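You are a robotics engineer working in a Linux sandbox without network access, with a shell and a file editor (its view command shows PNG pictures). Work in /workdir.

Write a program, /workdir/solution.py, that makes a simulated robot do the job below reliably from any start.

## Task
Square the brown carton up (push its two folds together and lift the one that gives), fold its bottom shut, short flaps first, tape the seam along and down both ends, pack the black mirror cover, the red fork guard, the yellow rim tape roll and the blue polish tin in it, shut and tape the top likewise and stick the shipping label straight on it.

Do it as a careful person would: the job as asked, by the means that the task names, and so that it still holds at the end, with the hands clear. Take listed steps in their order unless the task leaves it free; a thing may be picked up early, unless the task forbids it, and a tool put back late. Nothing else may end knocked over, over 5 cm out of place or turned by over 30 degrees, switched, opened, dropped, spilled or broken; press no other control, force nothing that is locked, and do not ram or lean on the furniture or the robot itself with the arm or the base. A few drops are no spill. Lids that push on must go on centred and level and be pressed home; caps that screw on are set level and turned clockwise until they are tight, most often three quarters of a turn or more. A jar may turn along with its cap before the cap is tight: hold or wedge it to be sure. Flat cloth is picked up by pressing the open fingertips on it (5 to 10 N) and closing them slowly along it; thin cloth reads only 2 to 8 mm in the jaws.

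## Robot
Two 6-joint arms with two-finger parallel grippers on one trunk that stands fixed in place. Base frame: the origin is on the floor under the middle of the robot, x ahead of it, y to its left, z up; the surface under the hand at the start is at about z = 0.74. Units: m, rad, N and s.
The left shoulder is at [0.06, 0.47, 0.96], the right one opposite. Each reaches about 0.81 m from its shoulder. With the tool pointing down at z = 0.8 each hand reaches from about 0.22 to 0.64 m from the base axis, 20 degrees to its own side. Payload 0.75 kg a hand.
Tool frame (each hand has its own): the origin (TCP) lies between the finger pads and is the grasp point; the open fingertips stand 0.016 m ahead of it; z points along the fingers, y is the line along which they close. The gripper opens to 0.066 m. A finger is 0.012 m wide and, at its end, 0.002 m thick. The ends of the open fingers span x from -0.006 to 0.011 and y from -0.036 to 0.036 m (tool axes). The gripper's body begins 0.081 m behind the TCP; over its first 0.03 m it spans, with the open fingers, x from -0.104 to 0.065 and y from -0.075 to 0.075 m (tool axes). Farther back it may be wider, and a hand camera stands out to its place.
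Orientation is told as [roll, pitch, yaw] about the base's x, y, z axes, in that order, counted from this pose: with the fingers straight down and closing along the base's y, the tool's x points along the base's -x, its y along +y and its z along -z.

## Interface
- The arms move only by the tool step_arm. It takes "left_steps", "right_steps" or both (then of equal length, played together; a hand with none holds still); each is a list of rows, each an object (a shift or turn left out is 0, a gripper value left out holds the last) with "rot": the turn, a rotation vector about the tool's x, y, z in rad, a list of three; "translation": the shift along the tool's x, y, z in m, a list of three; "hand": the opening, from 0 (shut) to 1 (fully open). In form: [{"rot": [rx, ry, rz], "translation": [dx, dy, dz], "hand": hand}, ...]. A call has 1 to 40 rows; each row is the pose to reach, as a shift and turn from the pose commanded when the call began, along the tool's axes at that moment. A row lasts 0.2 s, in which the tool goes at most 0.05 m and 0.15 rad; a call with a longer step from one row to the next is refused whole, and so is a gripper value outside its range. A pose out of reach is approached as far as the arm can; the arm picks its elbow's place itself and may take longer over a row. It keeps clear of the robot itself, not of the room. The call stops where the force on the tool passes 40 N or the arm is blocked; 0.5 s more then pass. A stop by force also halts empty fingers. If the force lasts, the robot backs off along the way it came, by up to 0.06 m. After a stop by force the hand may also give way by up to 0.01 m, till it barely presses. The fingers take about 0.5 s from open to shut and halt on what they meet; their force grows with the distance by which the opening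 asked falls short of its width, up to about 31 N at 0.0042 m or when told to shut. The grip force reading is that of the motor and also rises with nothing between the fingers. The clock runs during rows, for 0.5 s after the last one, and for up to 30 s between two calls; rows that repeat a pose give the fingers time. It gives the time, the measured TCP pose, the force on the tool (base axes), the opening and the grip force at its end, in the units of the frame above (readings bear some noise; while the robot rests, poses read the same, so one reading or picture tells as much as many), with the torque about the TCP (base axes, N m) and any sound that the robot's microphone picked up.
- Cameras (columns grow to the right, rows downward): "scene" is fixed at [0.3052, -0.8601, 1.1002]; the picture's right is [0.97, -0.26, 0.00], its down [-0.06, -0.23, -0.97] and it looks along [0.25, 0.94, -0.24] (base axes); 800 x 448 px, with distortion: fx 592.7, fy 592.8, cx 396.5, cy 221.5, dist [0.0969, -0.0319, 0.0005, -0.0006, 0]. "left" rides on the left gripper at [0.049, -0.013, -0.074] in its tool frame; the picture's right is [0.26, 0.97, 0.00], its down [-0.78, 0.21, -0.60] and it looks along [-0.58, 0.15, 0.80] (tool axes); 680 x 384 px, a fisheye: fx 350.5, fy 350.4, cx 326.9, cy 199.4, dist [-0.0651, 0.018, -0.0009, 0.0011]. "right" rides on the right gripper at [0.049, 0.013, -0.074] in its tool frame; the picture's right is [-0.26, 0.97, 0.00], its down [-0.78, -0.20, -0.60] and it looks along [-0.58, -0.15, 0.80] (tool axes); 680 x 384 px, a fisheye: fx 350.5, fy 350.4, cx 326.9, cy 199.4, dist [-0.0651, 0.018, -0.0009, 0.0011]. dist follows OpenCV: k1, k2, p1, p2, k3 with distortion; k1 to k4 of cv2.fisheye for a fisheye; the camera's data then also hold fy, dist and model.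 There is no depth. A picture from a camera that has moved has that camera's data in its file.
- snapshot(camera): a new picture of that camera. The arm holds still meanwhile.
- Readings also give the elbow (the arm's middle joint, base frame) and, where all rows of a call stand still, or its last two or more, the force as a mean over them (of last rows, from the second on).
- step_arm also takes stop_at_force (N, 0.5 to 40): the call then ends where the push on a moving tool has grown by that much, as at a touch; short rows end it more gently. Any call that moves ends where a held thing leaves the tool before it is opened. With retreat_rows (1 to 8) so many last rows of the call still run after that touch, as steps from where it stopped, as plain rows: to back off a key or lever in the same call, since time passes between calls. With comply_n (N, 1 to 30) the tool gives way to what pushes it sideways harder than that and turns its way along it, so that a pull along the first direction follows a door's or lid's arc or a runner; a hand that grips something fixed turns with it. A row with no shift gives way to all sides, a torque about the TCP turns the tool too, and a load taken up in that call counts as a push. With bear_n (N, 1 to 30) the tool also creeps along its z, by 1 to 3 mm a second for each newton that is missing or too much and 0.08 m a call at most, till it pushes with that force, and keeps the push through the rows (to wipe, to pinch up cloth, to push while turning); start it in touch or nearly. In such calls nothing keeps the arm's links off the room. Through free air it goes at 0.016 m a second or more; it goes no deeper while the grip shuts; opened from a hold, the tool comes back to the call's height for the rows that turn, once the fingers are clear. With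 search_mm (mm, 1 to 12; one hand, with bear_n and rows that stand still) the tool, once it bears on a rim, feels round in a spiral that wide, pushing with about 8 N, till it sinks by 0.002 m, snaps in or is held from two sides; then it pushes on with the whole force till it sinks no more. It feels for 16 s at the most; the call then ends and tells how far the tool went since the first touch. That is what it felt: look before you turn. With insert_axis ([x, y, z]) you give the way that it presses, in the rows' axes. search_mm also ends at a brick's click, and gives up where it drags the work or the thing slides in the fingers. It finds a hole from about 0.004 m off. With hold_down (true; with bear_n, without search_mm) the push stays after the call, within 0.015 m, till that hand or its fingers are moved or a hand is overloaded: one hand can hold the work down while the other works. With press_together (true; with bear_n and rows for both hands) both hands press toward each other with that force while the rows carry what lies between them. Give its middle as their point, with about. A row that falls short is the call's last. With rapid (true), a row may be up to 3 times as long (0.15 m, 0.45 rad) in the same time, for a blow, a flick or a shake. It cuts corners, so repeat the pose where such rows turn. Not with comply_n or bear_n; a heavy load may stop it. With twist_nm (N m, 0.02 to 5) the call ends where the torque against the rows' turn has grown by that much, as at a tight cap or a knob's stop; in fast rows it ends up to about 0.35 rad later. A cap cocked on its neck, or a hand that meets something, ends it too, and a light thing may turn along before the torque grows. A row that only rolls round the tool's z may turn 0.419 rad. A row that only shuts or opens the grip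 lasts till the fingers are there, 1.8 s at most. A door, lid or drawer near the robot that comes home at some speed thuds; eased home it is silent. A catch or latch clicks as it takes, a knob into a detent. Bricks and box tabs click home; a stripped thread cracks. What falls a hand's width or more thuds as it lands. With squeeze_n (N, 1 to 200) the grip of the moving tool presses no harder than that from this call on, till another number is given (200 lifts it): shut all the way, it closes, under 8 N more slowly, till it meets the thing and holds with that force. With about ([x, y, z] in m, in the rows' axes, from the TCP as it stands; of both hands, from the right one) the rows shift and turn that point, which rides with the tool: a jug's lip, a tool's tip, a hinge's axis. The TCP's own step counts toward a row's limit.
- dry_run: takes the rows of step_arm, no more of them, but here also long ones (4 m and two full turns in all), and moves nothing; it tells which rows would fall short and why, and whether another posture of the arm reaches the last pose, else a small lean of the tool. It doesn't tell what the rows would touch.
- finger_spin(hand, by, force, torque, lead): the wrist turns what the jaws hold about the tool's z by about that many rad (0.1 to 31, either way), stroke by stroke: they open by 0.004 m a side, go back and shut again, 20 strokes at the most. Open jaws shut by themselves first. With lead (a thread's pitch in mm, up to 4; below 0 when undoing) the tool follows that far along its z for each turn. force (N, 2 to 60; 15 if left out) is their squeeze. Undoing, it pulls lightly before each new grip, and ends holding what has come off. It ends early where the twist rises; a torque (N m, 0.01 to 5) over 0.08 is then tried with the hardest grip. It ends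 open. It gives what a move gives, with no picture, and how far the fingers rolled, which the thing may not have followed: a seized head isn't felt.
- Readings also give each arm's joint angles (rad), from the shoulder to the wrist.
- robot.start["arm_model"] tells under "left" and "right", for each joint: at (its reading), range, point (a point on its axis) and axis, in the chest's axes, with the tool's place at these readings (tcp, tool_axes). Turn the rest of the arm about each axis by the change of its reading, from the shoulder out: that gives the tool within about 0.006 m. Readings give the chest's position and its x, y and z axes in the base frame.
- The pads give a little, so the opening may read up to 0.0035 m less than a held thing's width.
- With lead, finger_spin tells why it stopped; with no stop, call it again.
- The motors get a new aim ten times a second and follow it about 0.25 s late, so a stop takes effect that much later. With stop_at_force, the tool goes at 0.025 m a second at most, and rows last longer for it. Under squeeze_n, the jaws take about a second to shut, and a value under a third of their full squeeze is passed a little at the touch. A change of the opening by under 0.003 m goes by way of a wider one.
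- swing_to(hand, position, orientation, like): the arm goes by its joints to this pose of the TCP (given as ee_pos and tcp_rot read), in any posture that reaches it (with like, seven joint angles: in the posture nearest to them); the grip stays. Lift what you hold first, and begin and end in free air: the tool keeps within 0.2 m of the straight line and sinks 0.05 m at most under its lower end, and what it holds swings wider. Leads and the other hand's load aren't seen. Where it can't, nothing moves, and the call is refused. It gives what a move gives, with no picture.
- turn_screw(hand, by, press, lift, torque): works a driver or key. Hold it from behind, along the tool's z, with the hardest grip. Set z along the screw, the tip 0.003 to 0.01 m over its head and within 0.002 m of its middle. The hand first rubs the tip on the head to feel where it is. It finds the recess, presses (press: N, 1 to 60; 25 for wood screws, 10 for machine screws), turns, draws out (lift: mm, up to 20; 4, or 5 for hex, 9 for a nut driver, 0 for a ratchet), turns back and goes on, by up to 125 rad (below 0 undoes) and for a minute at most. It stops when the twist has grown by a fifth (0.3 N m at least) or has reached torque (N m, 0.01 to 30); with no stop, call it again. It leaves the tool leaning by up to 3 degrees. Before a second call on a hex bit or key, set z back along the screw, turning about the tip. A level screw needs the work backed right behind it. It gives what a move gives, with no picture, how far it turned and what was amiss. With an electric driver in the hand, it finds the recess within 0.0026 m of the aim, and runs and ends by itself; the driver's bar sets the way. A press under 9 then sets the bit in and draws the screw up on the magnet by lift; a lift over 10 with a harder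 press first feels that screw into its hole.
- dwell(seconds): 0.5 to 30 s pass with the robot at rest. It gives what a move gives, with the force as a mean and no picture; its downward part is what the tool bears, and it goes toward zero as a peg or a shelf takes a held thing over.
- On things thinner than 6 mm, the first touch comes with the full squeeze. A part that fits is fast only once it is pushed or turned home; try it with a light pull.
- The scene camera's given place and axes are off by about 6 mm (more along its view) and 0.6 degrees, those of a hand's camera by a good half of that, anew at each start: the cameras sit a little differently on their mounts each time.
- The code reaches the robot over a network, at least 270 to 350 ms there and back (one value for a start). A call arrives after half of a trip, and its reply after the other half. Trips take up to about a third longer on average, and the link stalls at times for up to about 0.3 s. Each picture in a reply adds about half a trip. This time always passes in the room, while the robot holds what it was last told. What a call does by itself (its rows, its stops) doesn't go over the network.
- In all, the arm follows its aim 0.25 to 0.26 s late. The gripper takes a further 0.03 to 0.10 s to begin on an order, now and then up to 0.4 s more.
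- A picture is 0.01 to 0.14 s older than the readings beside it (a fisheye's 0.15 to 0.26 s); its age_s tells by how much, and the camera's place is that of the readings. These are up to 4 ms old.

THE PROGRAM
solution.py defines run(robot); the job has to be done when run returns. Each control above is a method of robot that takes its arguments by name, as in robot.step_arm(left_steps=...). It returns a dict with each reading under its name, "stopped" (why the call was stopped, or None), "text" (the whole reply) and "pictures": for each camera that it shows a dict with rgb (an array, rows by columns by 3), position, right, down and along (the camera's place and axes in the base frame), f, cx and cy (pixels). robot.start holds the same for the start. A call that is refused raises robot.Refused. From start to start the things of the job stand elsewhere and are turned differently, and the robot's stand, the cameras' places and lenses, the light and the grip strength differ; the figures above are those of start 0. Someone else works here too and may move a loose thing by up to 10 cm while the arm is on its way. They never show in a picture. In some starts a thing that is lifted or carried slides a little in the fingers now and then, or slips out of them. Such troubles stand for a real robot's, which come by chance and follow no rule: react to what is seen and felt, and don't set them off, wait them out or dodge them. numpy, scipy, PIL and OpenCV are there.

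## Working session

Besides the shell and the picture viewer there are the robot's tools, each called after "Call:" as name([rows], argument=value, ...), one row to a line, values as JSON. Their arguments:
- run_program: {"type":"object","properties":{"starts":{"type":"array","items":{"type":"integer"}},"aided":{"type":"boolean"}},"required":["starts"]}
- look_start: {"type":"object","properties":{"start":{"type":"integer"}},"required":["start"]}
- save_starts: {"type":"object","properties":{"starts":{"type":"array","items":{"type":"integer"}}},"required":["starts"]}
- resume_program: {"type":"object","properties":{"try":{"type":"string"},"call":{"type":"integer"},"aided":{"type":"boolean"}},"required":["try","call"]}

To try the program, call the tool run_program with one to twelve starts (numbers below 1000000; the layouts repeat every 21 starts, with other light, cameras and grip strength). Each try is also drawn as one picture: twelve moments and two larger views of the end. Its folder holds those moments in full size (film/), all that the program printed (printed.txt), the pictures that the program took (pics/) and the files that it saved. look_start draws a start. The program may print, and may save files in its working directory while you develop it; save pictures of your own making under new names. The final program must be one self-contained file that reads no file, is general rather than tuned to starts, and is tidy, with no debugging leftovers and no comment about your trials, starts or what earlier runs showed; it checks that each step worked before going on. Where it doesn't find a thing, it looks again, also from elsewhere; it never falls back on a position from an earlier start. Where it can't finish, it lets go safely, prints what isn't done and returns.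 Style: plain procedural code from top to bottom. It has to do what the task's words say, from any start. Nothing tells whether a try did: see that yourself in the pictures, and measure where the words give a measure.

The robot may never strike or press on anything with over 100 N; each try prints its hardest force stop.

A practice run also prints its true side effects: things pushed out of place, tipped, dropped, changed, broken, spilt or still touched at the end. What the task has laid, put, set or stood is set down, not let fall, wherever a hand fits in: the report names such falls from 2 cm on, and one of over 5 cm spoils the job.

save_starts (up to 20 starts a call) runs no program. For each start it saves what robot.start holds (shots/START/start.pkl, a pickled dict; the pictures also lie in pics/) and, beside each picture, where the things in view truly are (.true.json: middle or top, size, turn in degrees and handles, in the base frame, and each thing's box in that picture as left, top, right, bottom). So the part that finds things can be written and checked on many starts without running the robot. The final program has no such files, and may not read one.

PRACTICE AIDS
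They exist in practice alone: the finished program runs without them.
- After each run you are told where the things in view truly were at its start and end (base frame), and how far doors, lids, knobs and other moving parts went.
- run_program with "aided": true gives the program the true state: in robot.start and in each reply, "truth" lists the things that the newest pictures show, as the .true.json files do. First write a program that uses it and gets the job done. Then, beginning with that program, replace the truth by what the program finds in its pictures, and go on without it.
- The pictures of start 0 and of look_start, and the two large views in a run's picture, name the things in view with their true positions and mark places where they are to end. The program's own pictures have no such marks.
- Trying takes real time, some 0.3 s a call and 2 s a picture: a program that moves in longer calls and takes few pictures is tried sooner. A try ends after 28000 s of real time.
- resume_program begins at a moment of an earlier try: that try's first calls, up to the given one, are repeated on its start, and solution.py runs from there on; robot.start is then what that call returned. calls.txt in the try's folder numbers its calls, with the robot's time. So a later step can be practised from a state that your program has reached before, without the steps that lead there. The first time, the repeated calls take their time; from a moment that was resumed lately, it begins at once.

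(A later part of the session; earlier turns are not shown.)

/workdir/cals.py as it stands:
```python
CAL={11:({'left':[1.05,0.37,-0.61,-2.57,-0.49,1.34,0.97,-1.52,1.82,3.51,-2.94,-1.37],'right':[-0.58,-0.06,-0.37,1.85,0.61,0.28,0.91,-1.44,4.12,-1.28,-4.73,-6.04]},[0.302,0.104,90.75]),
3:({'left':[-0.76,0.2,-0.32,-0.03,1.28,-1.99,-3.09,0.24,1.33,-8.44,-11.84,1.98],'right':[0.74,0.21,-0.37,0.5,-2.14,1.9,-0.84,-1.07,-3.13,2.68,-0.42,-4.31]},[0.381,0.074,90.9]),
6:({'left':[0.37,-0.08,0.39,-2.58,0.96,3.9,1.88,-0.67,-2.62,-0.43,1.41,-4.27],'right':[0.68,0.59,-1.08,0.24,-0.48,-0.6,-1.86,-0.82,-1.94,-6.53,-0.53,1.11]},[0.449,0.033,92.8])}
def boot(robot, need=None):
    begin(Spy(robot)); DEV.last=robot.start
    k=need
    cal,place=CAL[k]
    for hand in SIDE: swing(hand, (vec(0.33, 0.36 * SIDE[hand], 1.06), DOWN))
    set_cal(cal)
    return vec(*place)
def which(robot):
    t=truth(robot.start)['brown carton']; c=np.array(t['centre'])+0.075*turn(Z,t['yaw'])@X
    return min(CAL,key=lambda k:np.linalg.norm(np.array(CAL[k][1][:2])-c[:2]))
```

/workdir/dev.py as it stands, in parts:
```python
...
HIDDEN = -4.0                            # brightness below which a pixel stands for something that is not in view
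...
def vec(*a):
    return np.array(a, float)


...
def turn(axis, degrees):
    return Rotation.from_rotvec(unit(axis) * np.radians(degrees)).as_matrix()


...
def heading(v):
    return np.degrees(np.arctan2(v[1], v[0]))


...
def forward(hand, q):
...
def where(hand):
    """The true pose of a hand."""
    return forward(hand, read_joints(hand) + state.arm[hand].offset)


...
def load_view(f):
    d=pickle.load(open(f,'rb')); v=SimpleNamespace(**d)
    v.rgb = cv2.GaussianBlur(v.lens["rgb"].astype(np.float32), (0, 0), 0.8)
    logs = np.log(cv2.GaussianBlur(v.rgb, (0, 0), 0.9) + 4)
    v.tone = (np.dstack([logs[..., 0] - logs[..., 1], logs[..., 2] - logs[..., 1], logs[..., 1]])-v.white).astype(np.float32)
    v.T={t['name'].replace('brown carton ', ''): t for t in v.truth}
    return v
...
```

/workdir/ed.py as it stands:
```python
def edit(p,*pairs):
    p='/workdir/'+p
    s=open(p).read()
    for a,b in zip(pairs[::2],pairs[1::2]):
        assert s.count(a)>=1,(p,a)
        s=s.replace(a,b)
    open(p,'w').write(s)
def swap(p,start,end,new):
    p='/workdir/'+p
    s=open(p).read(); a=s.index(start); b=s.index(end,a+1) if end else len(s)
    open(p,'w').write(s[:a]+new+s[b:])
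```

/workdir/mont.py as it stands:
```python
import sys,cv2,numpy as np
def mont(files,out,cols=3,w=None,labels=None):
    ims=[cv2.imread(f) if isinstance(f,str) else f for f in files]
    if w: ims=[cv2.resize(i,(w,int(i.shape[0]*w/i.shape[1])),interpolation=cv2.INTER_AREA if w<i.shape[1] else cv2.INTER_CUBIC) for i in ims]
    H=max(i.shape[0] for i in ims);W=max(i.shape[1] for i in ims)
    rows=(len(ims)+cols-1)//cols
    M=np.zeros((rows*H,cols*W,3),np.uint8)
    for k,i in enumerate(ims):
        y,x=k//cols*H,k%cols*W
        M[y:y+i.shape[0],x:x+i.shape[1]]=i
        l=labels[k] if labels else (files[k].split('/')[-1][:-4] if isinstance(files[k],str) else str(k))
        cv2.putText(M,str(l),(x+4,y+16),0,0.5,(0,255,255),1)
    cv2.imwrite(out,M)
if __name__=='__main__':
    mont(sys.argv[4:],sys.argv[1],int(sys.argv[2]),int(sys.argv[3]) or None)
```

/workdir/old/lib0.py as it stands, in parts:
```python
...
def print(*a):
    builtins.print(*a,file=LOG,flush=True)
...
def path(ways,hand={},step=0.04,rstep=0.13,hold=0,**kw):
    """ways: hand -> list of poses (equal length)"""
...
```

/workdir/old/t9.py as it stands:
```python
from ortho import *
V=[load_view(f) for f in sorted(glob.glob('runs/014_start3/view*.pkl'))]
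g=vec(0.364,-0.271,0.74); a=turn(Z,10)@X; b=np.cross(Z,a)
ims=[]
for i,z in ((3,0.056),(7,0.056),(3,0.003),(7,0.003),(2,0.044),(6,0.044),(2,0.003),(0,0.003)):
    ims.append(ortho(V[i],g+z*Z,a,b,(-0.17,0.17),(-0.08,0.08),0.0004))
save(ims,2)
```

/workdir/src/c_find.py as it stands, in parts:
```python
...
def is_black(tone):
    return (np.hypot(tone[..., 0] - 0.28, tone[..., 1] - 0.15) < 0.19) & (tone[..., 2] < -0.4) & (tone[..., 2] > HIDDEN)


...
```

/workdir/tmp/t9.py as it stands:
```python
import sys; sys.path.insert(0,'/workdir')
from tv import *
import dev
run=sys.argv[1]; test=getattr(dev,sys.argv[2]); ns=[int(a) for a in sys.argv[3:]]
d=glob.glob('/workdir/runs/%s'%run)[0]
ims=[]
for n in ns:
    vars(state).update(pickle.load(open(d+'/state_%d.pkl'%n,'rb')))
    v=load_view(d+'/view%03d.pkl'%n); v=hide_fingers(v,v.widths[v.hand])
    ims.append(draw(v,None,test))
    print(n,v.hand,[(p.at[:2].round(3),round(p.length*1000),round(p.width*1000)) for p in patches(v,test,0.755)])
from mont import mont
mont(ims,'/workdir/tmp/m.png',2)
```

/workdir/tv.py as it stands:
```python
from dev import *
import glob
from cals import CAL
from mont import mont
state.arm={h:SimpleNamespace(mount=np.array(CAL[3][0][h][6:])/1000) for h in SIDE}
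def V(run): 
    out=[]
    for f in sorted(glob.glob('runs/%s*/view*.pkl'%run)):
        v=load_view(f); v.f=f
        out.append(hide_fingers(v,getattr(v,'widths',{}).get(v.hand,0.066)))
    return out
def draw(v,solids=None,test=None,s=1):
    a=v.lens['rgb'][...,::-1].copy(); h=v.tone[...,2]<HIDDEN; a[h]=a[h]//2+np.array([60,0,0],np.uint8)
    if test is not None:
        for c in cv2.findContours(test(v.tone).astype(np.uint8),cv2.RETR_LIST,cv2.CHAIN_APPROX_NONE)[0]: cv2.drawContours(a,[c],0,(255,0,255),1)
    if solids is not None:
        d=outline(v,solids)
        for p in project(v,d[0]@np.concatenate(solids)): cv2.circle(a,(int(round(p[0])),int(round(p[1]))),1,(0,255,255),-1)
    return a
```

View /workdir/tmp/m.png

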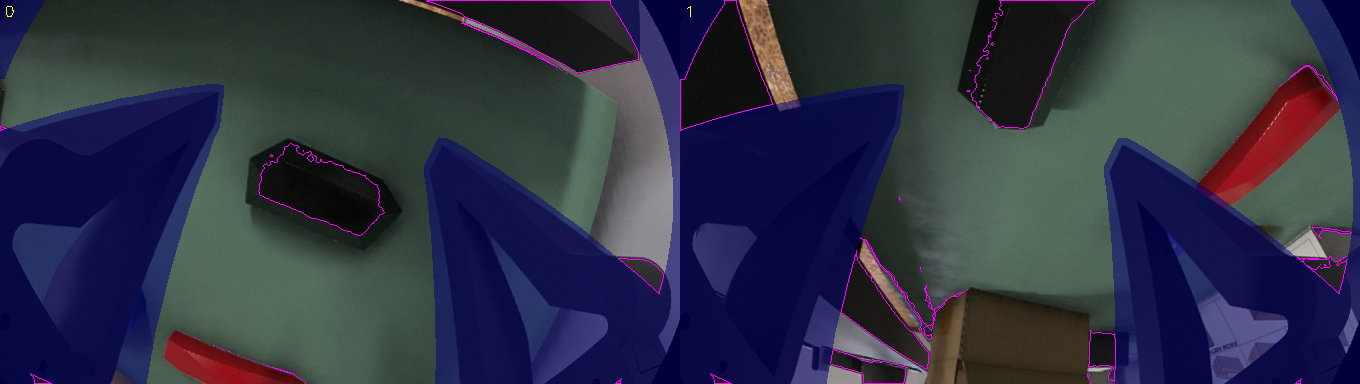

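```bash
cd /workdir && cat > tmp/t12.py <<'P'
import sys; sys.path.insert(0,'/workdir')
from tv import *
v=load_view('runs/063_start3/view244.pkl')
print(v.tone[120:260:6,310].round(2).T)
print(v.tone[205,235:420:7].round(2).T)
v=load_view('runs/063_start3/view247.pkl')
print(v.tone[80,265:420:6].round(2).T)
v=load_view('runs/063_start2/view246.pkl')
print(v.tone[60:220:6,365].round(2).T)
P
python3 tmp/t12.py; ./fl 063_start3 380 472 200 | grep -v "agreement\|roller"| head -70
```

```text
[[ 0.01  0.01  0.01  0.02  0.01  0.07  0.07  0.14  0.17  0.3   0.26  0.28  0.24  0.33  0.28  0.28  0.18  0.02 -0.04  0.01  0.02  0.02  0.01  0.01]
 [-0.01 -0.01 -0.    0.01 -0.01  0.06  0.1   0.17  0.16  0.21  0.16  0.19  0.09  0.2   0.17  0.16  0.09  0.   -0.01  0.01  0.02  0.01  0.01  0.01]
 [-0.26 -0.26 -0.29 -0.36 -0.43 -1.66 -1.75 -1.8  -1.76 -1.94 -1.95 -2.08 -1.89 -1.87 -1.82 -1.79 -1.29 -0.94 -0.89 -0.65 -0.47 -0.31 -0.13 -0.  ]]
[[-0.02 -0.02 -0.   -0.05 -0.06 -0.    0.03  0.14  0.22  0.27  0.28  0.26  0.28  0.31  0.27  0.26  0.22  0.27  0.25  0.22  0.2   0.02 -0.05 -0.11  0.01  0.03  0.02]
 [-0.02 -0.01 -0.01 -0.01 -0.03 -0.02  0.02  0.07  0.14  0.15  0.18  0.16  0.18  0.18  0.2   0.16  0.16  0.22  0.17  0.15  0.16  0.01 -0.02 -0.05  0.01  0.01  0.02]
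 [ 0.12  0.1  -0.17 -0.85 -0.92 -0.93 -0.95 -1.31 -1.74 -1.74 -1.8  -1.81 -2.01 -2.15 -2.05 -2.12 -2.26 -2.28 -2.04 -1.84 -1.62 -1.66 -1.68 -1.55 -0.66 -0.5  -0.39]]
[[ 0.03  0.04  0.05  0.03  0.03  0.15  0.2   0.3   0.31  0.31  0.31  0.32  0.31  0.31  0.31  0.29  0.3   0.12 -0.   -0.04  0.02  0.03  0.03  0.02 -0.01 -0.  ]
 [ 0.03  0.03  0.04  0.03  0.03  0.04 -0.    0.11  0.13  0.14  0.15  0.15  0.13  0.13  0.14  0.12  0.14  0.05 -0.01 -0.03  0.01  0.03  0.02  0.02  0.    0.01]
 [-0.2  -0.23 -0.29 -1.47 -1.49 -1.51 -1.52 -1.33 -1.39 -1.42 -1.45 -1.47 -1.41 -1.48 -1.44 -1.41 -1.41 -0.74 -0.75 -0.77 -0.63 -0.56 -0.43 -0.34 -0.22 -0.12]]
[[ 0.53  0.62  0.64  0.6   0.57  0.53  0.02  0.   -0.    0.    0.01  0.   -0.01  0.12  0.16  0.28  0.24  0.27  0.28  0.21  0.01 -0.03 -0.02  0.01  0.01 -0.    0.01]
 [-0.2  -0.29 -0.31 -0.24 -0.18 -0.13  0.01  0.01  0.03  0.   -0.01  0.01 -0.01  0.16  0.18  0.17  0.15  0.16  0.12  0.08 -0.08 -0.06 -0.02 -0.   -0.01 -0.01 -0.  ]
 [-0.06 -0.39 -0.41 -0.31 -0.29 -0.22 -0.77 -0.75 -0.75 -0.78 -0.83 -0.94 -1.06 -2.06 -2.24 -2.05 -2.14 -2.24 -2.37 -1.97 -1.4  -1.33 -0.94 -0.56 -0.3  -0.06  0.01]]
 < #384 find_standing = box([ 0.364 -0.025] a157.5 sk2.9 fl[88 88 59 53]) | BBF 90, BTF 53, BW 92, carton [0.388 0.044 0.792] y-23.0 t90, FTF 53, LBF 89, LTF 88, LW 87, RTF 89
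< #384 fold_flaps = box([ 0.364 -0.025] a157.5 sk2.9 fl[88 88 59 53])
> #384 t0 tape_seam
 > #384 t0 take_gun
 < #387 seek = gun([ 0.374 -0.267] a9.3) | cover [ 0.308 -0.015 0.762] y-118.0 t0, tin [ 0.355 -0.053 0.779] y102.0 t4, feeder [ 0.561 -0.185 0.777] y-90.0 t0, guard [ 0.426 -0.056 0.76 ] y64.0 t0, gu
 < #390 still_there = True
 !! #393 ['stopped in row 10 (right hand): the held thing left the tool; the commanded pose is now the measured one']
 ~ #393 False R e[0 0 0] F[1 1 2]
 < #399 seek = gun([ 0.371 -0.276] a6.6) | cover [ 0.308 -0.015 0.762] y-118.0 t0, tin [ 0.355 -0.053 0.779] y102.0 t4, feeder [ 0.561 -0.185 0.777] y-90.0 t0, guard [ 0.426 -0.056 0.76 ] y64.0 t0, gu
 < #402 still_there = True
 < #406 take_gun = gun([ 0.371 -0.276] a6.6)
 > #406 t926 lay_tape
 held [-43.8 -19.2 -17. ] rot [-0.5 -1.3 0.2] {'centre': [0.525, -0.091, 1.036], 'yaw': -17.0, 'tilt': 91}
 held [-44.3 -19.9 -16.4] rot [-0.9 -1.1 0.6] {'centre': [0.525, -0.095, 1.028], 'yaw': -26.0, 'tilt': 90}
 !! #424 ['heard: snap, rip, snap']
 < #427 lay_tape = None
 < #432 return_gun = None
 < #437 find_standing = box([ 0.363 -0.024] a157.7 sk2.7 fl[89 88 87 84]) | BTF 90, BW 92, carton [0.388 0.044 0.792] y-23.0 t90, FTF 90, LBF 89, LTF 90, LW 87, RTF 90, RW 87
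 < #440 shows_tape = True
 < #440 shows_tape = True
 < #443 shows_tape = True
 < #443 shows_tape = True
 < #443 is_taped = True
< #443 tape_seam = box([ 0.363 -0.024] a157.7 sk2.7 fl[89 88 87 84])
> #443 t0 stick_label
 ~ #455 True R e[ 1 1 -12] F[-2 0 -3]
> #468 t0 let_go
< #472 let_go = None
```

```bash
cd /workdir && python3 - <<'P'
from ed import *
edit('src/c_find.py','''    return (np.hypot(tone[..., 0] - 0.28, tone[..., 1] - 0.15) < 0.19) & (tone[..., 2] < -0.4) & (tone[..., 2] > HIDDEN)
''','''    tint = np.hypot(tone[..., 0] - 0.28, tone[..., 1] - 0.15)
    return (tone[..., 2] < np.where(tint < 0.19, -0.4, -1.15)) & (tint < 0.5) & (tone[..., 2] > HIDDEN)
''')
P
./mk; ls runs/063_start3/ | grep view | tail -12 | tr '\n' ' '; sed -i 's/patches(v,test,0.755)/patches(v,test,0.815 if test is is_white else 0.755)/' tmp/t9.py; python3 tmp/t9.py 063_start3 is_white 446 449 452 456 459 462
```

```text
view436.pkl view437.pkl view440.pkl view443.pkl view447.pkl view450.pkl view453.pkl view456.pkl view459.pkl view462.pkl view465.pkl view468.pkl Traceback (most recent call last):
  File "/workdir/tmp/t9.py", line 9, in <module>
    v=load_view(d+'/view%03d.pkl'%n); v=hide_fingers(v,v.widths[v.hand])
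  File "/workdir/dev.py", line 1645, in load_view
    d=pickle.load(open(f,'rb')); v=SimpleNamespace(**d)
                  ~~~~^^^^^^^^
FileNotFoundError: [Errno 2] No such file or directory: '/workdir/runs/063_start3/view446.pkl'
```

```bash
cd /workdir && python3 tmp/t9.py 063_start3 is_white 447 450 453 456 459 462
```

```text
447 right []
450 right [(array([ 0.54 , -0.177]), 116, 79)]
453 right []
456 right [(array([ 0.381, -0.239]), 62, 20), (array([ 0.754, -0.089]), 84, 34)]
459 right []
462 right []
```

View /workdir/tmp/m.png

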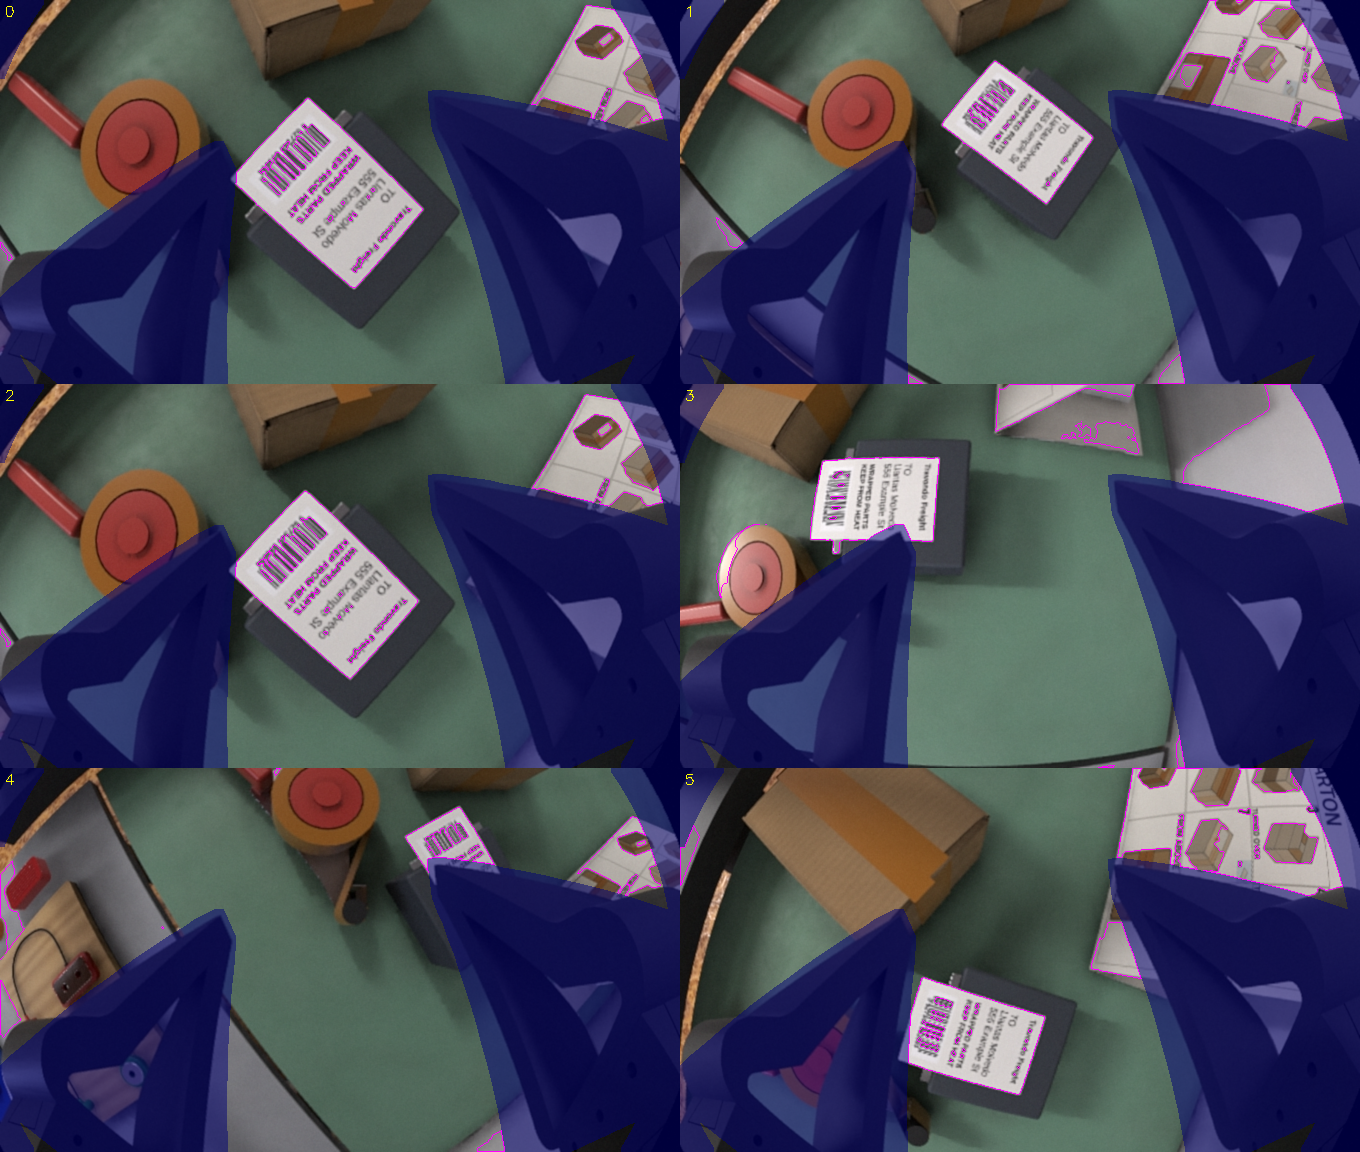

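```bash
cd /workdir && ./fl 063_start5 140 230 200 | grep -v "agreement"| head -70; ./fl 063_start0 150 240 200 | grep "find_st\|taped\|heard"
```

```text
 < #140 find_standing = box([ 0.355 -0.035] a153.5 sk-2.4 fl[82 87 71 53]) | BBF 53, BTF 0, BW 92, carton [0.39 0.032 0.866] y154.0 t90, FBF 53, LBF 89, LW 87, RBF 88, RTF 0, RW 87
< #140 fold_flaps = box([ 0.355 -0.035] a153.5 sk-2.4 fl[82 87 71 53])
> #140 t0 tape_seam
 > #140 t0 take_gun
 < #146 seek = gun([ 0.357 -0.295] a14.0) | cover [0.288 0.297 0.755] y-59.0 t0, tin [0.463 0.49 0.754] y11.0 t0, guard [0.497 0.375 0.753] y151.0 t0, gun [ 0.353 -0.297 0.769] y14.0 t0, label [ 0.56 
 < #149 still_there = True
 #152 roller d-125 n-199 z-111 el42.0 tilt51.7 box[ 0.356 -0.037]/154
 < #153 take_gun = gun([ 0.357 -0.295] a14.0)
 > #153 t368 lay_tape
 #157 roller d-29 n7 z46 el42.1 tilt-0.3 box[ 0.356 -0.037]/154
 held [-43.4 -18.8 -12. ] rot [-0.6 -0.3 0.3] {'centre': [0.514, -0.107, 1.11], 'yaw': -21.0, 'tilt': 90}
 #159 roller d-30 n-1 z32 el41.7 tilt-0.3 box[ 0.356 -0.036]/154
 held [-43.4 -19.4 -12.1] rot [-0.9 -0.3 0.5] {'centre': [0.512, -0.113, 1.096], 'yaw': -26.0, 'tilt': 90}
 #161 roller d-33 n-3 z32 el41.9 tilt0.1 box[ 0.356 -0.036]/154
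 #162 roller d-28 n-1 z-44 el42.2 tilt-0.6 box[ 0.356 -0.036]/154
 #163 roller d19 n-2 z15 el41.8 tilt0.1 box[ 0.356 -0.036]/154
 #164 roller d78 n-4 z12 el42.7 tilt0.3 box[ 0.356 -0.036]/154
 #168 roller d210 n-1 z12 el42.8 tilt0.3 box[ 0.356 -0.036]/154
 #169 roller d241 n6 z-11 el42.2 tilt0.0 box[ 0.356 -0.037]/154
 #170 roller d234 n2 z-44 el42.2 tilt0.4 box[ 0.356 -0.037]/154
 !! #171 ['heard: snap']
 #171 roller d238 n1 z-48 el42.9 tilt-0.7 box[ 0.356 -0.037]/154
 #172 roller d271 n-3 z42 el42.6 tilt1.2 box[ 0.356 -0.037]/154
 #174 roller d275 n-198 z81 el42.3 tilt0.4 box[ 0.356 -0.037]/154
 < #174 lay_tape = None
 #175 roller d-148 n-206 z-120 el41.8 tilt61.6 box[ 0.356 -0.037]/154
 < #179 return_gun = None
 < #184 find_standing = box([ 0.355 -0.034] a153.6 sk-1.8 fl[81 89 82 79]) | BBF 90, BTF 0, BW 92, carton [0.39 0.032 0.866] y154.0 t90, FBF 90, LBF 90, LW 87, RBF 90, RTF 0, RW 87
 < #184 is_taped = False
 > #184 t0 take_gun
 < #187 seek = gun([ 0.359 -0.298] a12.9) | cover [0.288 0.297 0.755] y-59.0 t0, tin [0.463 0.49 0.754] y11.0 t0, guard [0.497 0.375 0.753] y151.0 t0, gun [ 0.355 -0.3 0.769] y13.0 t0, label [ 0.56 -0
 < #190 still_there = True
 #193 roller d-128 n-199 z-113 el41.9 tilt51.6 box[ 0.356 -0.037]/154
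 < #194 take_gun = gun([ 0.359 -0.298] a12.9)
 > #194 t469 lay_tape
 #198 roller d-27 n10 z44 el42.3 tilt-0.4 box[ 0.355 -0.038]/154
 held [-45.1 -20.5 -11.1] rot [-0.3 0.1 0.1] {'centre': [0.513, -0.105, 1.108], 'yaw': -19.0, 'tilt': 91}
 #200 roller d-28 n-0 z31 el42.4 tilt0.3 box[ 0.355 -0.038]/154
 held [-45.4 -22. -12. ] rot [-0.8 -0.2 0.3] {'centre': [0.509, -0.112, 1.095], 'yaw': -25.0, 'tilt': 90}
 #202 roller d-29 n2 z31 el41.5 tilt-0.5 box[ 0.355 -0.038]/154
 #203 roller d-26 n2 z-41 el42.3 tilt-0.6 box[ 0.355 -0.038]/154
 #204 roller d19 n-1 z16 el42.5 tilt0.4 box[ 0.355 -0.038]/154
 #205 roller d79 n0 z12 el42.4 tilt-0.0 box[ 0.355 -0.038]/154
 #209 roller d212 n2 z13 el43.0 tilt0.3 box[ 0.355 -0.038]/154
 #210 roller d244 n7 z-15 el42.6 tilt-0.1 box[ 0.355 -0.038]/154
 #211 roller d232 n3 z-43 el43.0 tilt0.6 box[ 0.355 -0.038]/154
 !! #212 ['heard: snap']
 #212 roller d236 n3 z-48 el43.0 tilt-0.3 box[ 0.355 -0.038]/154
 #213 roller d269 n-1 z44 el42.5 tilt0.9 box[ 0.355 -0.038]/154
 #215 roller d267 n-197 z81 el42.3 tilt0.3 box[ 0.355 -0.039]/154
 < #215 lay_tape = None
 #216 roller d-141 n-191 z-123 el42.2 tilt62.1 box[ 0.355 -0.039]/154
 < #220 return_gun = None
 < #225 find_standing = box([ 0.355 -0.035] a153.7 sk-1.7 fl[80 88 82 80]) | BBF 90, BTF 1, BW 92, carton [0.389 0.03 0.866] y154.0 t90, FBF 90, LBF 90, LW 87, RBF 90, RTF 0, RW 87
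 < #225 is_taped = False
 > #225 t0 take_gun
 < #228 seek = gun([ 0.361 -0.298] a12.7) | cover [0.288 0.297 0.755] y-59.0 t0, tin [0.463 0.49 0.754] y11.0 t0, guard [0.497 0.375 0.753] y151.0 t0, gun [ 0.357 -0.3 0.769] y13.0 t0, label [ 0.56 -0
 < #155 find_standing = box([ 0.374 -0.027] a155.5 sk-2.7 fl[88 88 52 52]) | BBF 53, BTF 0, BW 92, carton [0.409 0.038 0.866] y155.0 t90, FBF 53, LBF 88, LW 87, RBF 88, RTF 0, RW 87
 !! #183 ['heard: snap']
 < #196 find_standing = box([ 0.374 -0.027] a155.5 sk-3.0 fl[89 88 82 79]) | BBF 90, BTF 0, BW 92, carton [0.409 0.038 0.866] y155.0 t90, FBF 90, LBF 90, LW 87, RBF 90, RTF 0, RW 87
 < #196 is_taped = False
 !! #224 ['heard: snap']
 < #237 find_standing = box([ 0.374 -0.028] a155.5 sk-2.6 fl[90 88 82 80]) | BBF 90, BTF 0, BW 92, carton [0.409 0.037 0.866] y155.0 t90, FBF 90, LBF 90, LW 87, RBF 90, RTF 0, RW 87
```

```bash
cd /workdir && ./fl 063_start9 138 262 200 | grep -v "agreement"| head -90; sed -n '160,166p' runs/063_start9/calls.txt | cut -c1-250
```

```text
 < #142 seek = gun([ 0.388 -0.305] a24.7) | cover [0.297 0.239 0.755] y155.0 t0, tin [0.556 0.283 0.754] y104.0 t0, guard [0.406 0.431 0.753] y-61.0 t0, gun [ 0.382 -0.307 0.769] y25.0 t0, label [ 0.6
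 < #145 still_there = True
 #148 roller d-137 n-192 z-113 el42.5 tilt52.2 box[ 0.362 -0.024]/156
 < #149 take_gun = gun([ 0.388 -0.305] a24.7)
 > #149 t359 lay_tape
 ~ #153 True R e[ 1 -9 9] F[-5 -5 -7]
 #153 roller d-32 n4 z52 el42.8 tilt-1.2 box[ 0.362 -0.023]/156
 held [-42.5 -12.1 -12.3] rot [-0.6 -0.4 -0.9] {'centre': [0.524, -0.093, 1.116], 'yaw': -3.0, 'tilt': 92}
 ~ #155 True R e[ 5 -8 0] F[11 7 1]
 #155 roller d-37 n-2 z37 el41.8 tilt-1.3 box[ 0.362 -0.023]/156
 held [-40.8 -4. -12.8] rot [-0.7 -0.6 -2.3] {'centre': [0.53, -0.103, 1.099], 'yaw': -11.0, 'tilt': 91}
 ~ #157 True R e[ 1 -9 7] F[ -9 -5 -10]
 #157 roller d-40 n-5 z42 el42.4 tilt-1.0 box[ 0.362 -0.023]/156
 ~ #158 True R e[ 1 -7 8] F[ 2 1 -1]
 #158 roller d-34 n-3 z-38 el42.6 tilt-1.1 box[ 0.362 -0.023]/156
 ~ #159 True R e[ 3 -8 2] F[8 6 0]
 #159 roller d11 n-5 z20 el42.4 tilt-0.4 box[ 0.362 -0.023]/156
 ~ #160 True R e[ 3 -9 2] F[6 4 3]
 #160 roller d70 n-11 z12 el43.0 tilt0.7 box[ 0.362 -0.023]/156
 ~ #164 False R e[0 0 0] F[6 5 4]
 #164 roller d84 n-8 z13 el42.7 tilt-0.1 box[ 0.362 -0.023]/156
 !! #166 ['heard: snap']
 ~ #166 True R e[-6 -5 17] F[ -4 -6 -10]
 #166 roller d88 n-6 z119 el42.5 tilt-2.8 box[ 0.362 -0.023]/156
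 ~ #167 True R e[-8 -4 13] F[2 4 1]
 #167 roller d88 n-207 z155 el42.9 tilt-2.4 box[ 0.362 -0.023]/156
 < #167 lay_tape = None
 ~ #168 True R e[2 3 7] F[ 1 0 -2]
 #168 roller d-151 n-177 z-111 el42.1 tilt63.6 box[ 0.362 -0.023]/156
 ~ #170 True R e[3 7 5] F[0 0 0]
 ~ #172 True R e[2 5 7] F[-1 1 -2]
 < #172 return_gun = None
 < #177 find_standing = box([ 0.363 -0.023] a156.5 sk-2.3 fl[88 88 82 86]) | BBF 90, BTF 0, BW 92, carton [0.393 0.047 0.866] y156.0 t90, FBF 90, LBF 90, LW 87, RBF 90, RTF 0, RW 87
 < #180 shows_tape = False
 < #180 is_taped = False
 > #180 t0 take_gun
 < #183 seek = gun([ 0.394 -0.3 ] a24.5) | cover [0.297 0.239 0.755] y155.0 t0, tin [0.556 0.283 0.754] y104.0 t0, guard [0.406 0.431 0.753] y-61.0 t0, gun [ 0.389 -0.301 0.769] y24.0 t0, label [ 0.62
 < #186 still_there = True
 #189 roller d-129 n-198 z-134 el36.6 tilt46.2 box[ 0.362 -0.023]/156
 < #190 take_gun = gun([ 0.394 -0.3 ] a24.5)
 > #190 t451 lay_tape
 ~ #194 True R e[ 1 -10 8] F[ -9 -7 -10]
 #194 roller d-32 n31 z52 el37.4 tilt-6.6 box[ 0.362 -0.025]/156
 held [-42.7 -12.1 6.5] rot [-0.6 -1.8 -1.1] {'centre': [0.529, -0.082, 1.115], 'yaw': 33.0, 'tilt': 97}
 ~ #196 True R e[ 4 -8 1] F[10 7 1]
 #196 roller d-34 n-0 z37 el37.5 tilt-4.5 box[ 0.362 -0.025]/156
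 held [-41.8 -5.2 -3.9] rot [-1. -5.9 -2.3] {'centre': [0.525, -0.109, 1.099], 'yaw': 32.0, 'tilt': 95}
 ~ #198 True R e[ 2 -11 8] F[-11 -7 -11]
 #198 roller d-38 n-3 z43 el36.8 tilt-1.5 box[ 0.362 -0.025]/156
 ~ #199 True R e[ 2 -7 7] F[ 3 1 -1]
 #199 roller d-31 n0 z-39 el36.6 tilt-1.7 box[ 0.362 -0.025]/156
 ~ #200 True R e[ 4 -9 1] F[9 7 1]
 #200 roller d13 n-2 z20 el36.8 tilt-0.9 box[ 0.362 -0.025]/156
 ~ #201 True R e[ 3 -10 1] F[6 5 3]
 #201 roller d73 n-7 z12 el37.1 tilt0.2 box[ 0.362 -0.025]/156
 ~ #205 False R e[0 0 0] F[6 4 3]
 #205 roller d83 n-4 z13 el36.9 tilt-0.9 box[ 0.361 -0.025]/156
 !! #207 ['heard: snap']
 ~ #207 True R e[-6 -3 18] F[ -5 -7 -11]
 #207 roller d89 n-4 z120 el37.5 tilt-2.7 box[ 0.361 -0.025]/156
 ~ #208 True R e[-7 -5 13] F[2 3 0]
 #208 roller d88 n-203 z156 el36.8 tilt-3.5 box[ 0.361 -0.025]/156
 < #208 lay_tape = None
 ~ #209 True R e[2 3 9] F[ 2 0 -2]
 #209 roller d-142 n-184 z-133 el36.6 tilt58.0 box[ 0.361 -0.025]/156
 ~ #211 True R e[2 7 8] F[-1 -2 6]
 ~ #213 True R e[0 4 7] F[-1 0 -3]
 < #213 return_gun = None
 < #218 find_standing = box([ 0.362 -0.024] a156.6 sk-2.4 fl[89 88 82 87]) | BBF 90, BTF 1, BW 92, carton [0.392 0.045 0.866] y156.0 t90, FBF 90, LBF 90, LW 87, RBF 90, RTF 0, RW 87
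 < #221 shows_tape = False
 < #221 is_taped = False
 > #221 t0 take_gun
 < #224 seek = gun([ 0.393 -0.298] a24.5) | cover [0.297 0.239 0.755] y155.0 t0, tin [0.556 0.283 0.754] y104.0 t0, guard [0.406 0.431 0.753] y-61.0 t0, gun [ 0.387 -0.298 0.769] y25.0 t0, label [ 0.6
 < #227 still_there = True
 ~ #228 True R e[-8 -1 -2] F[2 0 2]
 !! #230 ['stopped in row 3 (right hand): the held thing left the tool; the commanded pose is now the measured one']
 ~ #230 False R e[0 0 0] F[-1 0 2]
 < #231 take_gun = gun([ 0.393 -0.298] a24.5)
 > #231 t542 lay_tape
 ~ #235 True R e[-6 0 11] F[-3 -2 -6]
 #235 roller d-25 n-90 z88 el80.8 tilt36.7 box[ 0.361 -0.026]/156
 #238 roller d-12 n-113 z148 el80.7 tilt37.4 box[ 0.361 -0.026]/156
 #239 roller d-14 n-313 z190 el80.6 tilt36.9 box[ 0.361 -0.026]/156
 < #239 lay_tape = None
 !! #240 ['right hand out of reach, approached as far as the arm can: row 23 (row 23: joint 4 at its end (1 is at the shoulder); short by 0.006 m and 0.07 rad)']
 ~ #240 False R e[0 0 0] F[ 5 4 -3]
 #240 roller d-161 n-174 z104 el80.4 tilt78.9 box[ 0.361 -0.026]/156
 ~ #242 True R e[10 2 10] F[2 0 0]
 !! #244 ['right hand out of reach, approached as far as the arm can: row 5 (row 5: joint 4 at its end (1 is at the shoulder); short by 0.031 m and 0.017 rad)']
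 ~ #244 False R e[0 0 0] F[-1 1 -4]
160 385.9 s step_arm
161 388.3 s step_arm
162 392.3 s step_arm
163 394.4 s step_arm
164 396.0 s step_arm
165 398.1 s step_arm
166 400.4 s step_arm
```

```bash
cd /workdir && grep -n "#164" runs/063_start9/log.txt | cut -c1-300; cat > tmp/t13.py <<'P'
import sys; sys.path.insert(0,'/workdir')
from tv import *
for run,ns in (('063_start9',(143,146,148,153,155,158,160,163)),('063_start5',(147,150,152,157,159,162,164,168,170)),('063_start1',(142,144,146,147,148,151,152)),('063_start0',(160,163,166,170,175,180,182))):
    for n in ns:
        S=pickle.load(open('runs/%s/state_%d.pkl'%(run,n),'rb')); a=S['arm']['right']
        print(run,n,a.target.round(2),forward('right',a.target)[0].round(3),np.degrees(a.strain).round(1))
    print(np.degrees(a.offset).round(1))
P
python3 tmp/t13.py
```

```text
71:   !! #164 ['right hand out of reach, approached as far as the arm can: row 4 (row 4: joint 4 at its end (1 is at the shoulder); short by 0.008 m and 0.035 rad)', 'heard: rip']
72:      ~ #164 False R e[0 0 0] F[6 5 4]
73:      #164 roller d84 n-8 z13 el42.7 tilt-0.1 box[ 0.362 -0.023]/156
063_start9 143 [ 0.41  0.06  2.27 -3.14 -0.64 -0.02] [ 0.363 -0.337  0.853] [ 0.  -0.6 -0.4  0.   0.   0. ]
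063_start9 146 [ 0.41  0.33  2.32 -3.13 -0.32 -0.03] [ 0.363 -0.337  0.763] [ 0.  -0.6 -0.3  0.   0.   0. ]
063_start9 148 [ 0.41 -0.07  2.18 -3.14 -0.86 -0.02] [ 0.363 -0.337  0.913] [ 0.  -0.9 -0.8  0.   0.1  0. ]
063_start9 153 [ 0.64  0.5   0.73 -2.85 -1.22  2.58] [ 0.512 -0.067  1.148] [ 0.  -1.6 -1.2  0.2  0.5 -0.5]
063_start9 155 [ 0.61  0.48  0.79 -2.82 -1.21  2.54] [ 0.515 -0.077  1.14 ] [ 0.  -1.6 -1.2  0.3  0.5 -0.4]
063_start9 158 [ 0.54  0.53  1.   -2.64 -1.06  2.41] [ 0.536 -0.085  1.055] [-0.  -1.7 -1.1  0.6  0.4 -0.1]
063_start9 160 [ 0.85  0.25  1.22 -2.97 -0.96  2.73] [ 0.411 -0.031  1.118] [ 0.  -0.8 -0.6 -0.1  0.1 -0.7]
063_start9 163 [ 0.85  0.25  1.22 -2.97 -0.96  2.73] [ 0.411 -0.031  1.118] [ 0.  -0.8 -0.6 -0.1  0.1 -0.7]
[ 0.4  0.3 -0.3 -0.9 -1.   2.7]
063_start5 147 [ 0.54 -0.    2.35 -0.09  0.63 -2.78] [ 0.327 -0.321  0.853] [ 0.  -0.5 -0.4 -0.  -0.   0. ]
063_start5 150 [ 0.54  0.29  2.41 -0.18  0.28 -2.67] [ 0.327 -0.321  0.763] [ 0.  -0.5 -0.3 -0.  -0.   0. ]
063_start5 152 [ 0.54 -0.14  2.26 -0.07  0.86 -2.8 ] [ 0.327 -0.321  0.913] [ 0.  -0.8 -0.8 -0.1 -0.1  0. ]
063_start5 157 [ 0.63  0.39  0.92  0.27  1.14 -0.54] [ 0.503 -0.085  1.148] [-0.  -1.6 -1.2  0.2 -0.5 -0.5]
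063_start5 159 [ 0.63  0.35  1.    0.28  1.1  -0.57] [ 0.498 -0.093  1.14 ] [ 0.  -1.6 -1.2  0.2 -0.5 -0.5]
063_start5 162 [ 0.57  0.38  1.23  0.45  0.92 -0.72] [ 0.511 -0.099  1.057] [-0.  -1.6 -1.2  0.4 -0.4 -0.3]
063_start5 164 [ 0.9   0.17  1.34  0.05  0.89 -0.29] [ 0.389 -0.038  1.118] [-0.  -0.8 -0.6 -0.1 -0.1 -0.6]
063_start5 168 [ 1.75  0.55  1.19 -1.19  1.34  0.47] [0.141 0.089 1.054] [ 0.  -0.8 -0.5  0.3 -0.1  2.2]
063_start5 170 [ 1.78  0.56  1.39 -1.28  1.25  0.69] [0.126 0.084 1.001] [-2.1 -1.3 -0.6 -2.   1.  -4.4]
[-0.8  0.1 -0.1  2.4 -0.3  0.9]
063_start1 142 [ 0.28  0.13  2.17 -0.01  0.67 -3.08] [ 0.403 -0.375  0.853] [ 0.  -0.6 -0.5 -0.  -0.   0. ]
063_start1 144 [ 0.28  0.18  2.19 -0.02  0.6  -3.08] [ 0.403 -0.375  0.833] [ 0.  -0.6 -0.4 -0.  -0.   0. ]
063_start1 146 [ 0.28  0.38  2.22 -0.02  0.37 -3.07] [ 0.403 -0.375  0.763] [ 0.  -0.6 -0.3 -0.  -0.   0. ]
063_start1 147 [ 0.28  0.01  2.09 -0.01  0.87 -3.08] [ 0.403 -0.375  0.913] [ 0.  -1.  -0.8 -0.  -0.1  0. ]
063_start1 148 [ 0.28  0.01  2.09 -0.01  0.87 -3.08] [ 0.403 -0.375  0.913] [ 0.  -1.  -0.8 -0.  -0.1  0. ]
063_start1 151 [ 0.28  0.01  2.09 -0.01  0.87 -3.08] [ 0.403 -0.375  0.913] [ 0.  -1.  -0.8 -0.  -0.1  0. ]
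063_start1 152 [ 0.63  0.49  0.74  0.28  1.21 -0.55] [ 0.519 -0.075  1.148] [-0.  -1.6 -1.2  0.2 -0.5 -0.5]
[ 0.2 -0.1  0.   0.9 -0.6  2.4]
063_start0 160 [ 0.27  0.38  1.86 -0.06  0.73 -2.85] [ 0.481 -0.364  0.833] [ 0.  -0.8 -0.5 -0.  -0.   0. ]
063_start0 163 [ 0.27  0.54  1.89 -0.08  0.54 -2.83] [ 0.481 -0.364  0.763] [ 0.  -0.8 -0.4 -0.  -0.   0. ]
063_start0 166 [ 0.27  0.24  1.77 -0.05  0.96 -2.87] [ 0.481 -0.364  0.913] [ 0.  -1.2 -0.9 -0.1 -0.1  0. ]
063_start0 170 [ 0.62  0.53  0.68  0.29  1.24 -0.56] [ 0.523 -0.072  1.148] [-0.  -1.7 -1.1  0.2 -0.5 -0.5]
063_start0 175 [ 0.72  0.34  1.05  0.24  1.04 -0.52] [ 0.471 -0.057  1.127] [-0.  -1.6 -1.2  0.2 -0.5 -0.5]
063_start0 180 [ 1.72  0.52  1.24 -1.2   1.28  0.48] [0.155 0.09  1.056] [ 0.  -0.8 -0.5  0.3 -0.1  2.2]
063_start0 182 [ 1.75  0.53  1.43 -1.31  1.18  0.7 ] [0.14  0.085 1.002] [-2.1 -1.4 -0.6 -2.   1.  -4.5]
[-0.1 -0.1 -0.1  1.9 -1.5  2.9]
```

```bash
cd /workdir && ls shots | tr '\n' ' '; cat > tmp/t14.py <<'P'
import sys,json; sys.path.insert(0,'/workdir')
from tv import *
S=pickle.load(open('shots/0/start.pkl','rb')); print([j['range'] for j in S['arm_model']['right']['joints']] if 'joints' in S['arm_model']['right'] else S['arm_model']['right'])
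for d in sorted(glob.glob('shots/*'),key=lambda d:int(d.split('/')[1])):
    T={}
    for f in glob.glob(d+'/pics/*.true.json'):
        j=json.load(open(f)); j=j if isinstance(j,list) else j.get('things',j)
        for t in j: T[t['name']]=t
    g=[t for n,t in T.items() if 'gun' in n][0]; c=[t for n,t in T.items() if n=='brown carton'][0]
    at=np.array(g['centre'])+turn(Z,g['yaw'])@vec(-0.036,-0.018,0)
    print(d,g['centre'],g['yaw'],'rel %.0f'%(g['yaw']-heading(at-vec(0.06,-0.47,0))),'carton',c['centre'],c['yaw'])
P
python3 tmp/t14.py; grep -h "seek = " runs/063_start9/log.txt runs/059_start9/log.txt runs/063_start1/log.txt runs/063_start3/log.txt| grep -o "^.*#[0-9]*\|roll [^t]*\|gun \[[^t]*" | paste - - - | head -40
```

```text
0 1 10 11 12 13 14 15 16 17 18 19 2 3 4 5 6 7 8 9 {'at': [1.02556, 0.97302, 0.0, 0.2597, 0.00122, 1.92457, 1.01753], 'range': [[-3.05433, 3.05433], [-1.81514, 1.22173], [0.0, 0.0], [0.03491, 3.10669], [-3.05433, 3.05433], [-1.8326, 2.19911], [-3.05433, 3.05433]], 'point': [[0.06, -0.47, -0.048], [0.06, -0.47, 0.0], [0.06, -0.47, 0.0], [0.206, -0.2293, 0.1196], [0.3038, -0.068, 0.186], [0.3528, 0.0127, 0.2191], [0.3518, 0.0113, 0.1144]], 'axis': [[0.0, 0.0, 1.0], [-0.855, 0.5186, 0.0], [0.0, 0.0, 0.0], [-0.855, 0.5186, 0.0], [0.4893, 0.8066, 0.3317], [-0.8552, 0.5183, 0.0011], [-0.0091, -0.0129, -0.9999]], 'slides': [False, False, False, False, False, False, False], 'tcp': [0.351, 0.0101, 0.0194], 'tool_axes': [[-0.9999, -0.0076, 0.0084], [-0.0077, 0.9999, -0.0128], [-0.0083, -0.0129, -0.9999]]}
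    < #142	gun [ 0.382 -0.307  0.769] y25.0 	roll [0.498 0.355 0.75 ] y32.0 
    < #183	gun [ 0.389 -0.301  0.769] y24.0 	roll [0.498 0.355 0.75 ] y32.0 
    < #224	gun [ 0.387 -0.298  0.769] y25.0 	roll [0.498 0.355 0.75 ] y32.0 
    < #255	gun [ 0.401 -0.302  0.769] y25.0 	roll [0.498 0.355 0.75 ] y32.0 
    < #141	gun [ 0.431 -0.354  0.769] y13.0 	roll [0.692 0.37  0.75 ] y-98.0 
    < #168	gun [ 0.448 -0.357  0.769] y15.0 	roll [0.692 0.37  0.75 ] y-98.0 
    < #210	gun [ 0.406 -0.439  0.769] y15.0 	roll [0.692 0.37  0.75 ] y-98.0 
    < #250	gun [ 0.442 -0.359  0.769] y15.0 	roll [0.692 0.37  0.75 ] y-98.0 
    < #144	gun [ 0.364 -0.271  0.769] y10.0 	roll [0.571 0.298 0.75 ] y113.0 
    < #244	gun [ 0.366 -0.273  0.769] y9.0 	roll [0.571 0.298 0.75 ] y113.0 
    < #251	gun [ 0.366 -0.273  0.769] y9.0 	roll [0.571 0.298 0.75 ] y113.0 
    < #258	gun [ 0.366 -0.273  0.769] y9.0 	roll [0.571 0.298 0.75 ] y113.0 
    < #265	gun [ 0.366 -0.273  0.769] y9.0 	roll [0.571 0.298 0.75 ] y113.0 
    < #289	gun [ 0.366 -0.273  0.769] y9.0 	roll [0.571 0.298 0.75 ] y113.0 
    < #304	gun [ 0.366 -0.273  0.769] y9.0 	roll [0.571 0.298 0.75 ] y113.0 
    < #325	gun [ 0.366 -0.273  0.769] y9.0 	roll [0.551 0.333 0.75 ] y99.0 
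    < #340	gun [ 0.366 -0.273  0.769] y9.0 	roll [ 0.357 -0.051  0.755] y106.0 
    < #387	gun [ 0.366 -0.273  0.769] y9.0 	roll [ 0.358 -0.054  0.755] y107.0 
    < #399	gun [ 0.362 -0.282  0.769] y6.0 	roll [ 0.358 -0.054  0.755] y107.0 Traceback (most recent call last):
  File "/workdir/tmp/t14.py", line 9, in <module>
    g=[t for n,t in T.items() if 'gun' in n][0]; c=[t for n,t in T.items() if n=='brown carton'][0]
      ~~~~~~~~~~~~~~~~~~~~~~~~~~~~~~~~~~~~~~^^^
IndexError: list index out of range
```

```bash
cd /workdir && ls shots/0/pics; head -c 600 shots/0/pics/000_scene.true.json; cat lay.py | head -20; ./fl 063_start1 192 212 250 | grep -v agreement;  ./fl 063_start3 307 325 300
```

```text
000_left.json
000_left.png
000_left.true.json
000_right.json
000_right.png
000_right.true.json
000_scene.json
000_scene.png
000_scene.true.json
{"time_s": 0.0, "things": [{"name": "brown carton", "centre": [0.426, 0.128, 0.742], "size": [0.21, 0.101, 0.004], "yaw": -71.0, "tilt": 0, "foot_top_z": [0.74, 0.743]}, {"name": "black mirror cover", "centre": [0.632, 0.313, 0.755], "size": [0.102, 0.049, 0.03], "yaw": -8.0, "tilt": 0, "foot_top_z": [0.74, 0.77], "box": [374, 236, 421, 254]}, {"name": "brown carton inside", "top": [0.384, 0.114, 0.818], "size": [0.198, 0.138], "yaw": -71.0}, {"name": "red fork guard", "centre": [0.435, 0.402, 0.753], "size": [0.13, 0.042, 0.025], "yaw": 23.0, "tilt": 0, "foot_top_z": [0.74, 0.765], "box": [26import json,glob,sys,pickle,numpy as np,cv2
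# plan view of all layouts
W=[]
for s in range(20):
    T={}
    for f in glob.glob('shots/%d/pics/*.true.json'%s):
        d=json.load(open(f))
        for t in (d if isinstance(d,list) else d.get('things',d)): T[t['name']]=t
    im=np.full((330,460,3),255,np.uint8)
    def P(x,y): return (int((0.62-y)*400),int((0.85-x)*400))
    for x in np.arange(0.1,0.85,0.1): cv2.line(im,P(x,.62),P(x,-.53),(225,225,225))
    for y in np.arange(-.5,0.65,0.1): cv2.line(im,P(0.85,y),P(0,y),(225,225,225) if abs(y)>.01 else (150,150,150))
    def rect(c,sz,yaw,col):
        a=np.radians(yaw);u=np.array([np.cos(a),np.sin(a)]);v=np.array([-u[1],u[0]])
        cv2.polylines(im,[np.array([P(*(np.array(c[:2])+i*u*sz[0]/2+j*v*sz[1]/2)) for i,j in((1,1),(1,-1),(-1,-1),(-1,1))])],True,col,2)
    for n,t in T.items():
        if n=='brown carton':
            a=np.radians(t['yaw']); rect(np.array(t['centre'][:2])+0.075*np.array([np.cos(a),np.sin(a)]),(.358,.25),t['yaw'],(40,90,150))
        elif 'size' in t and 'carton' not in n:
            col={'black':(0,0,0),'red':(0,0,255),'yello':(0,200,220),'blue':(255,0,0),'shipp':(150,150,150)}
 < #192 find_standing = box([0.371 0.026] a140.5 sk-2.4 fl[90 86 81 52]) | BBF 53, BTF 0, BW 92, carton [0.425 0.08 0.866] y140.0 t90, FBF 53, LBF 88, LW 87, RBF 88, RTF 0, RW 87
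 < #192 is_taped = False
 > #192 t0 take_gun
 < #210 seek = gun([ 0.409 -0.434] a15.4) | cover [0.333 0.345 0.755] y83.0 t0, tin [0.594 0.303 0.754] y123.0 t0, guard [0.458 0.377 0.753] y172.0 t0, gun [ 0.406 -0.439 0.769] y15.0 t0, label [ 0.673 -0.232 0.815] y-113.0 t0, roll [0.692 0.37 0.75 
 < #307 still_there = True
 !! #310 ['stopped in row 6 (left hand): the held thing left the tool; the commanded pose is now the measured one']
 ~ #310 False L e[0 0 0] F[-2 0 0]
 ~ #311 True L e[ 7 -2 16] F[0 1 8]
 < #325 seek = patch([0.549 0.339] h2.5 59x59) | cover [ 0.314 -0.016 0.762] y-116.0 t0, tin [0.444 0.308 0.754] y96.0 t0, guard [ 0.424 -0.053 0.76 ] y64.0 t0, gun [ 0.366 -0.273 0.769] y9.0 t0, label [ 0.535 -0.185 0.815] y-90.0 t0, roll [0.551 0.333 0.75 ] y99.0 t0
```

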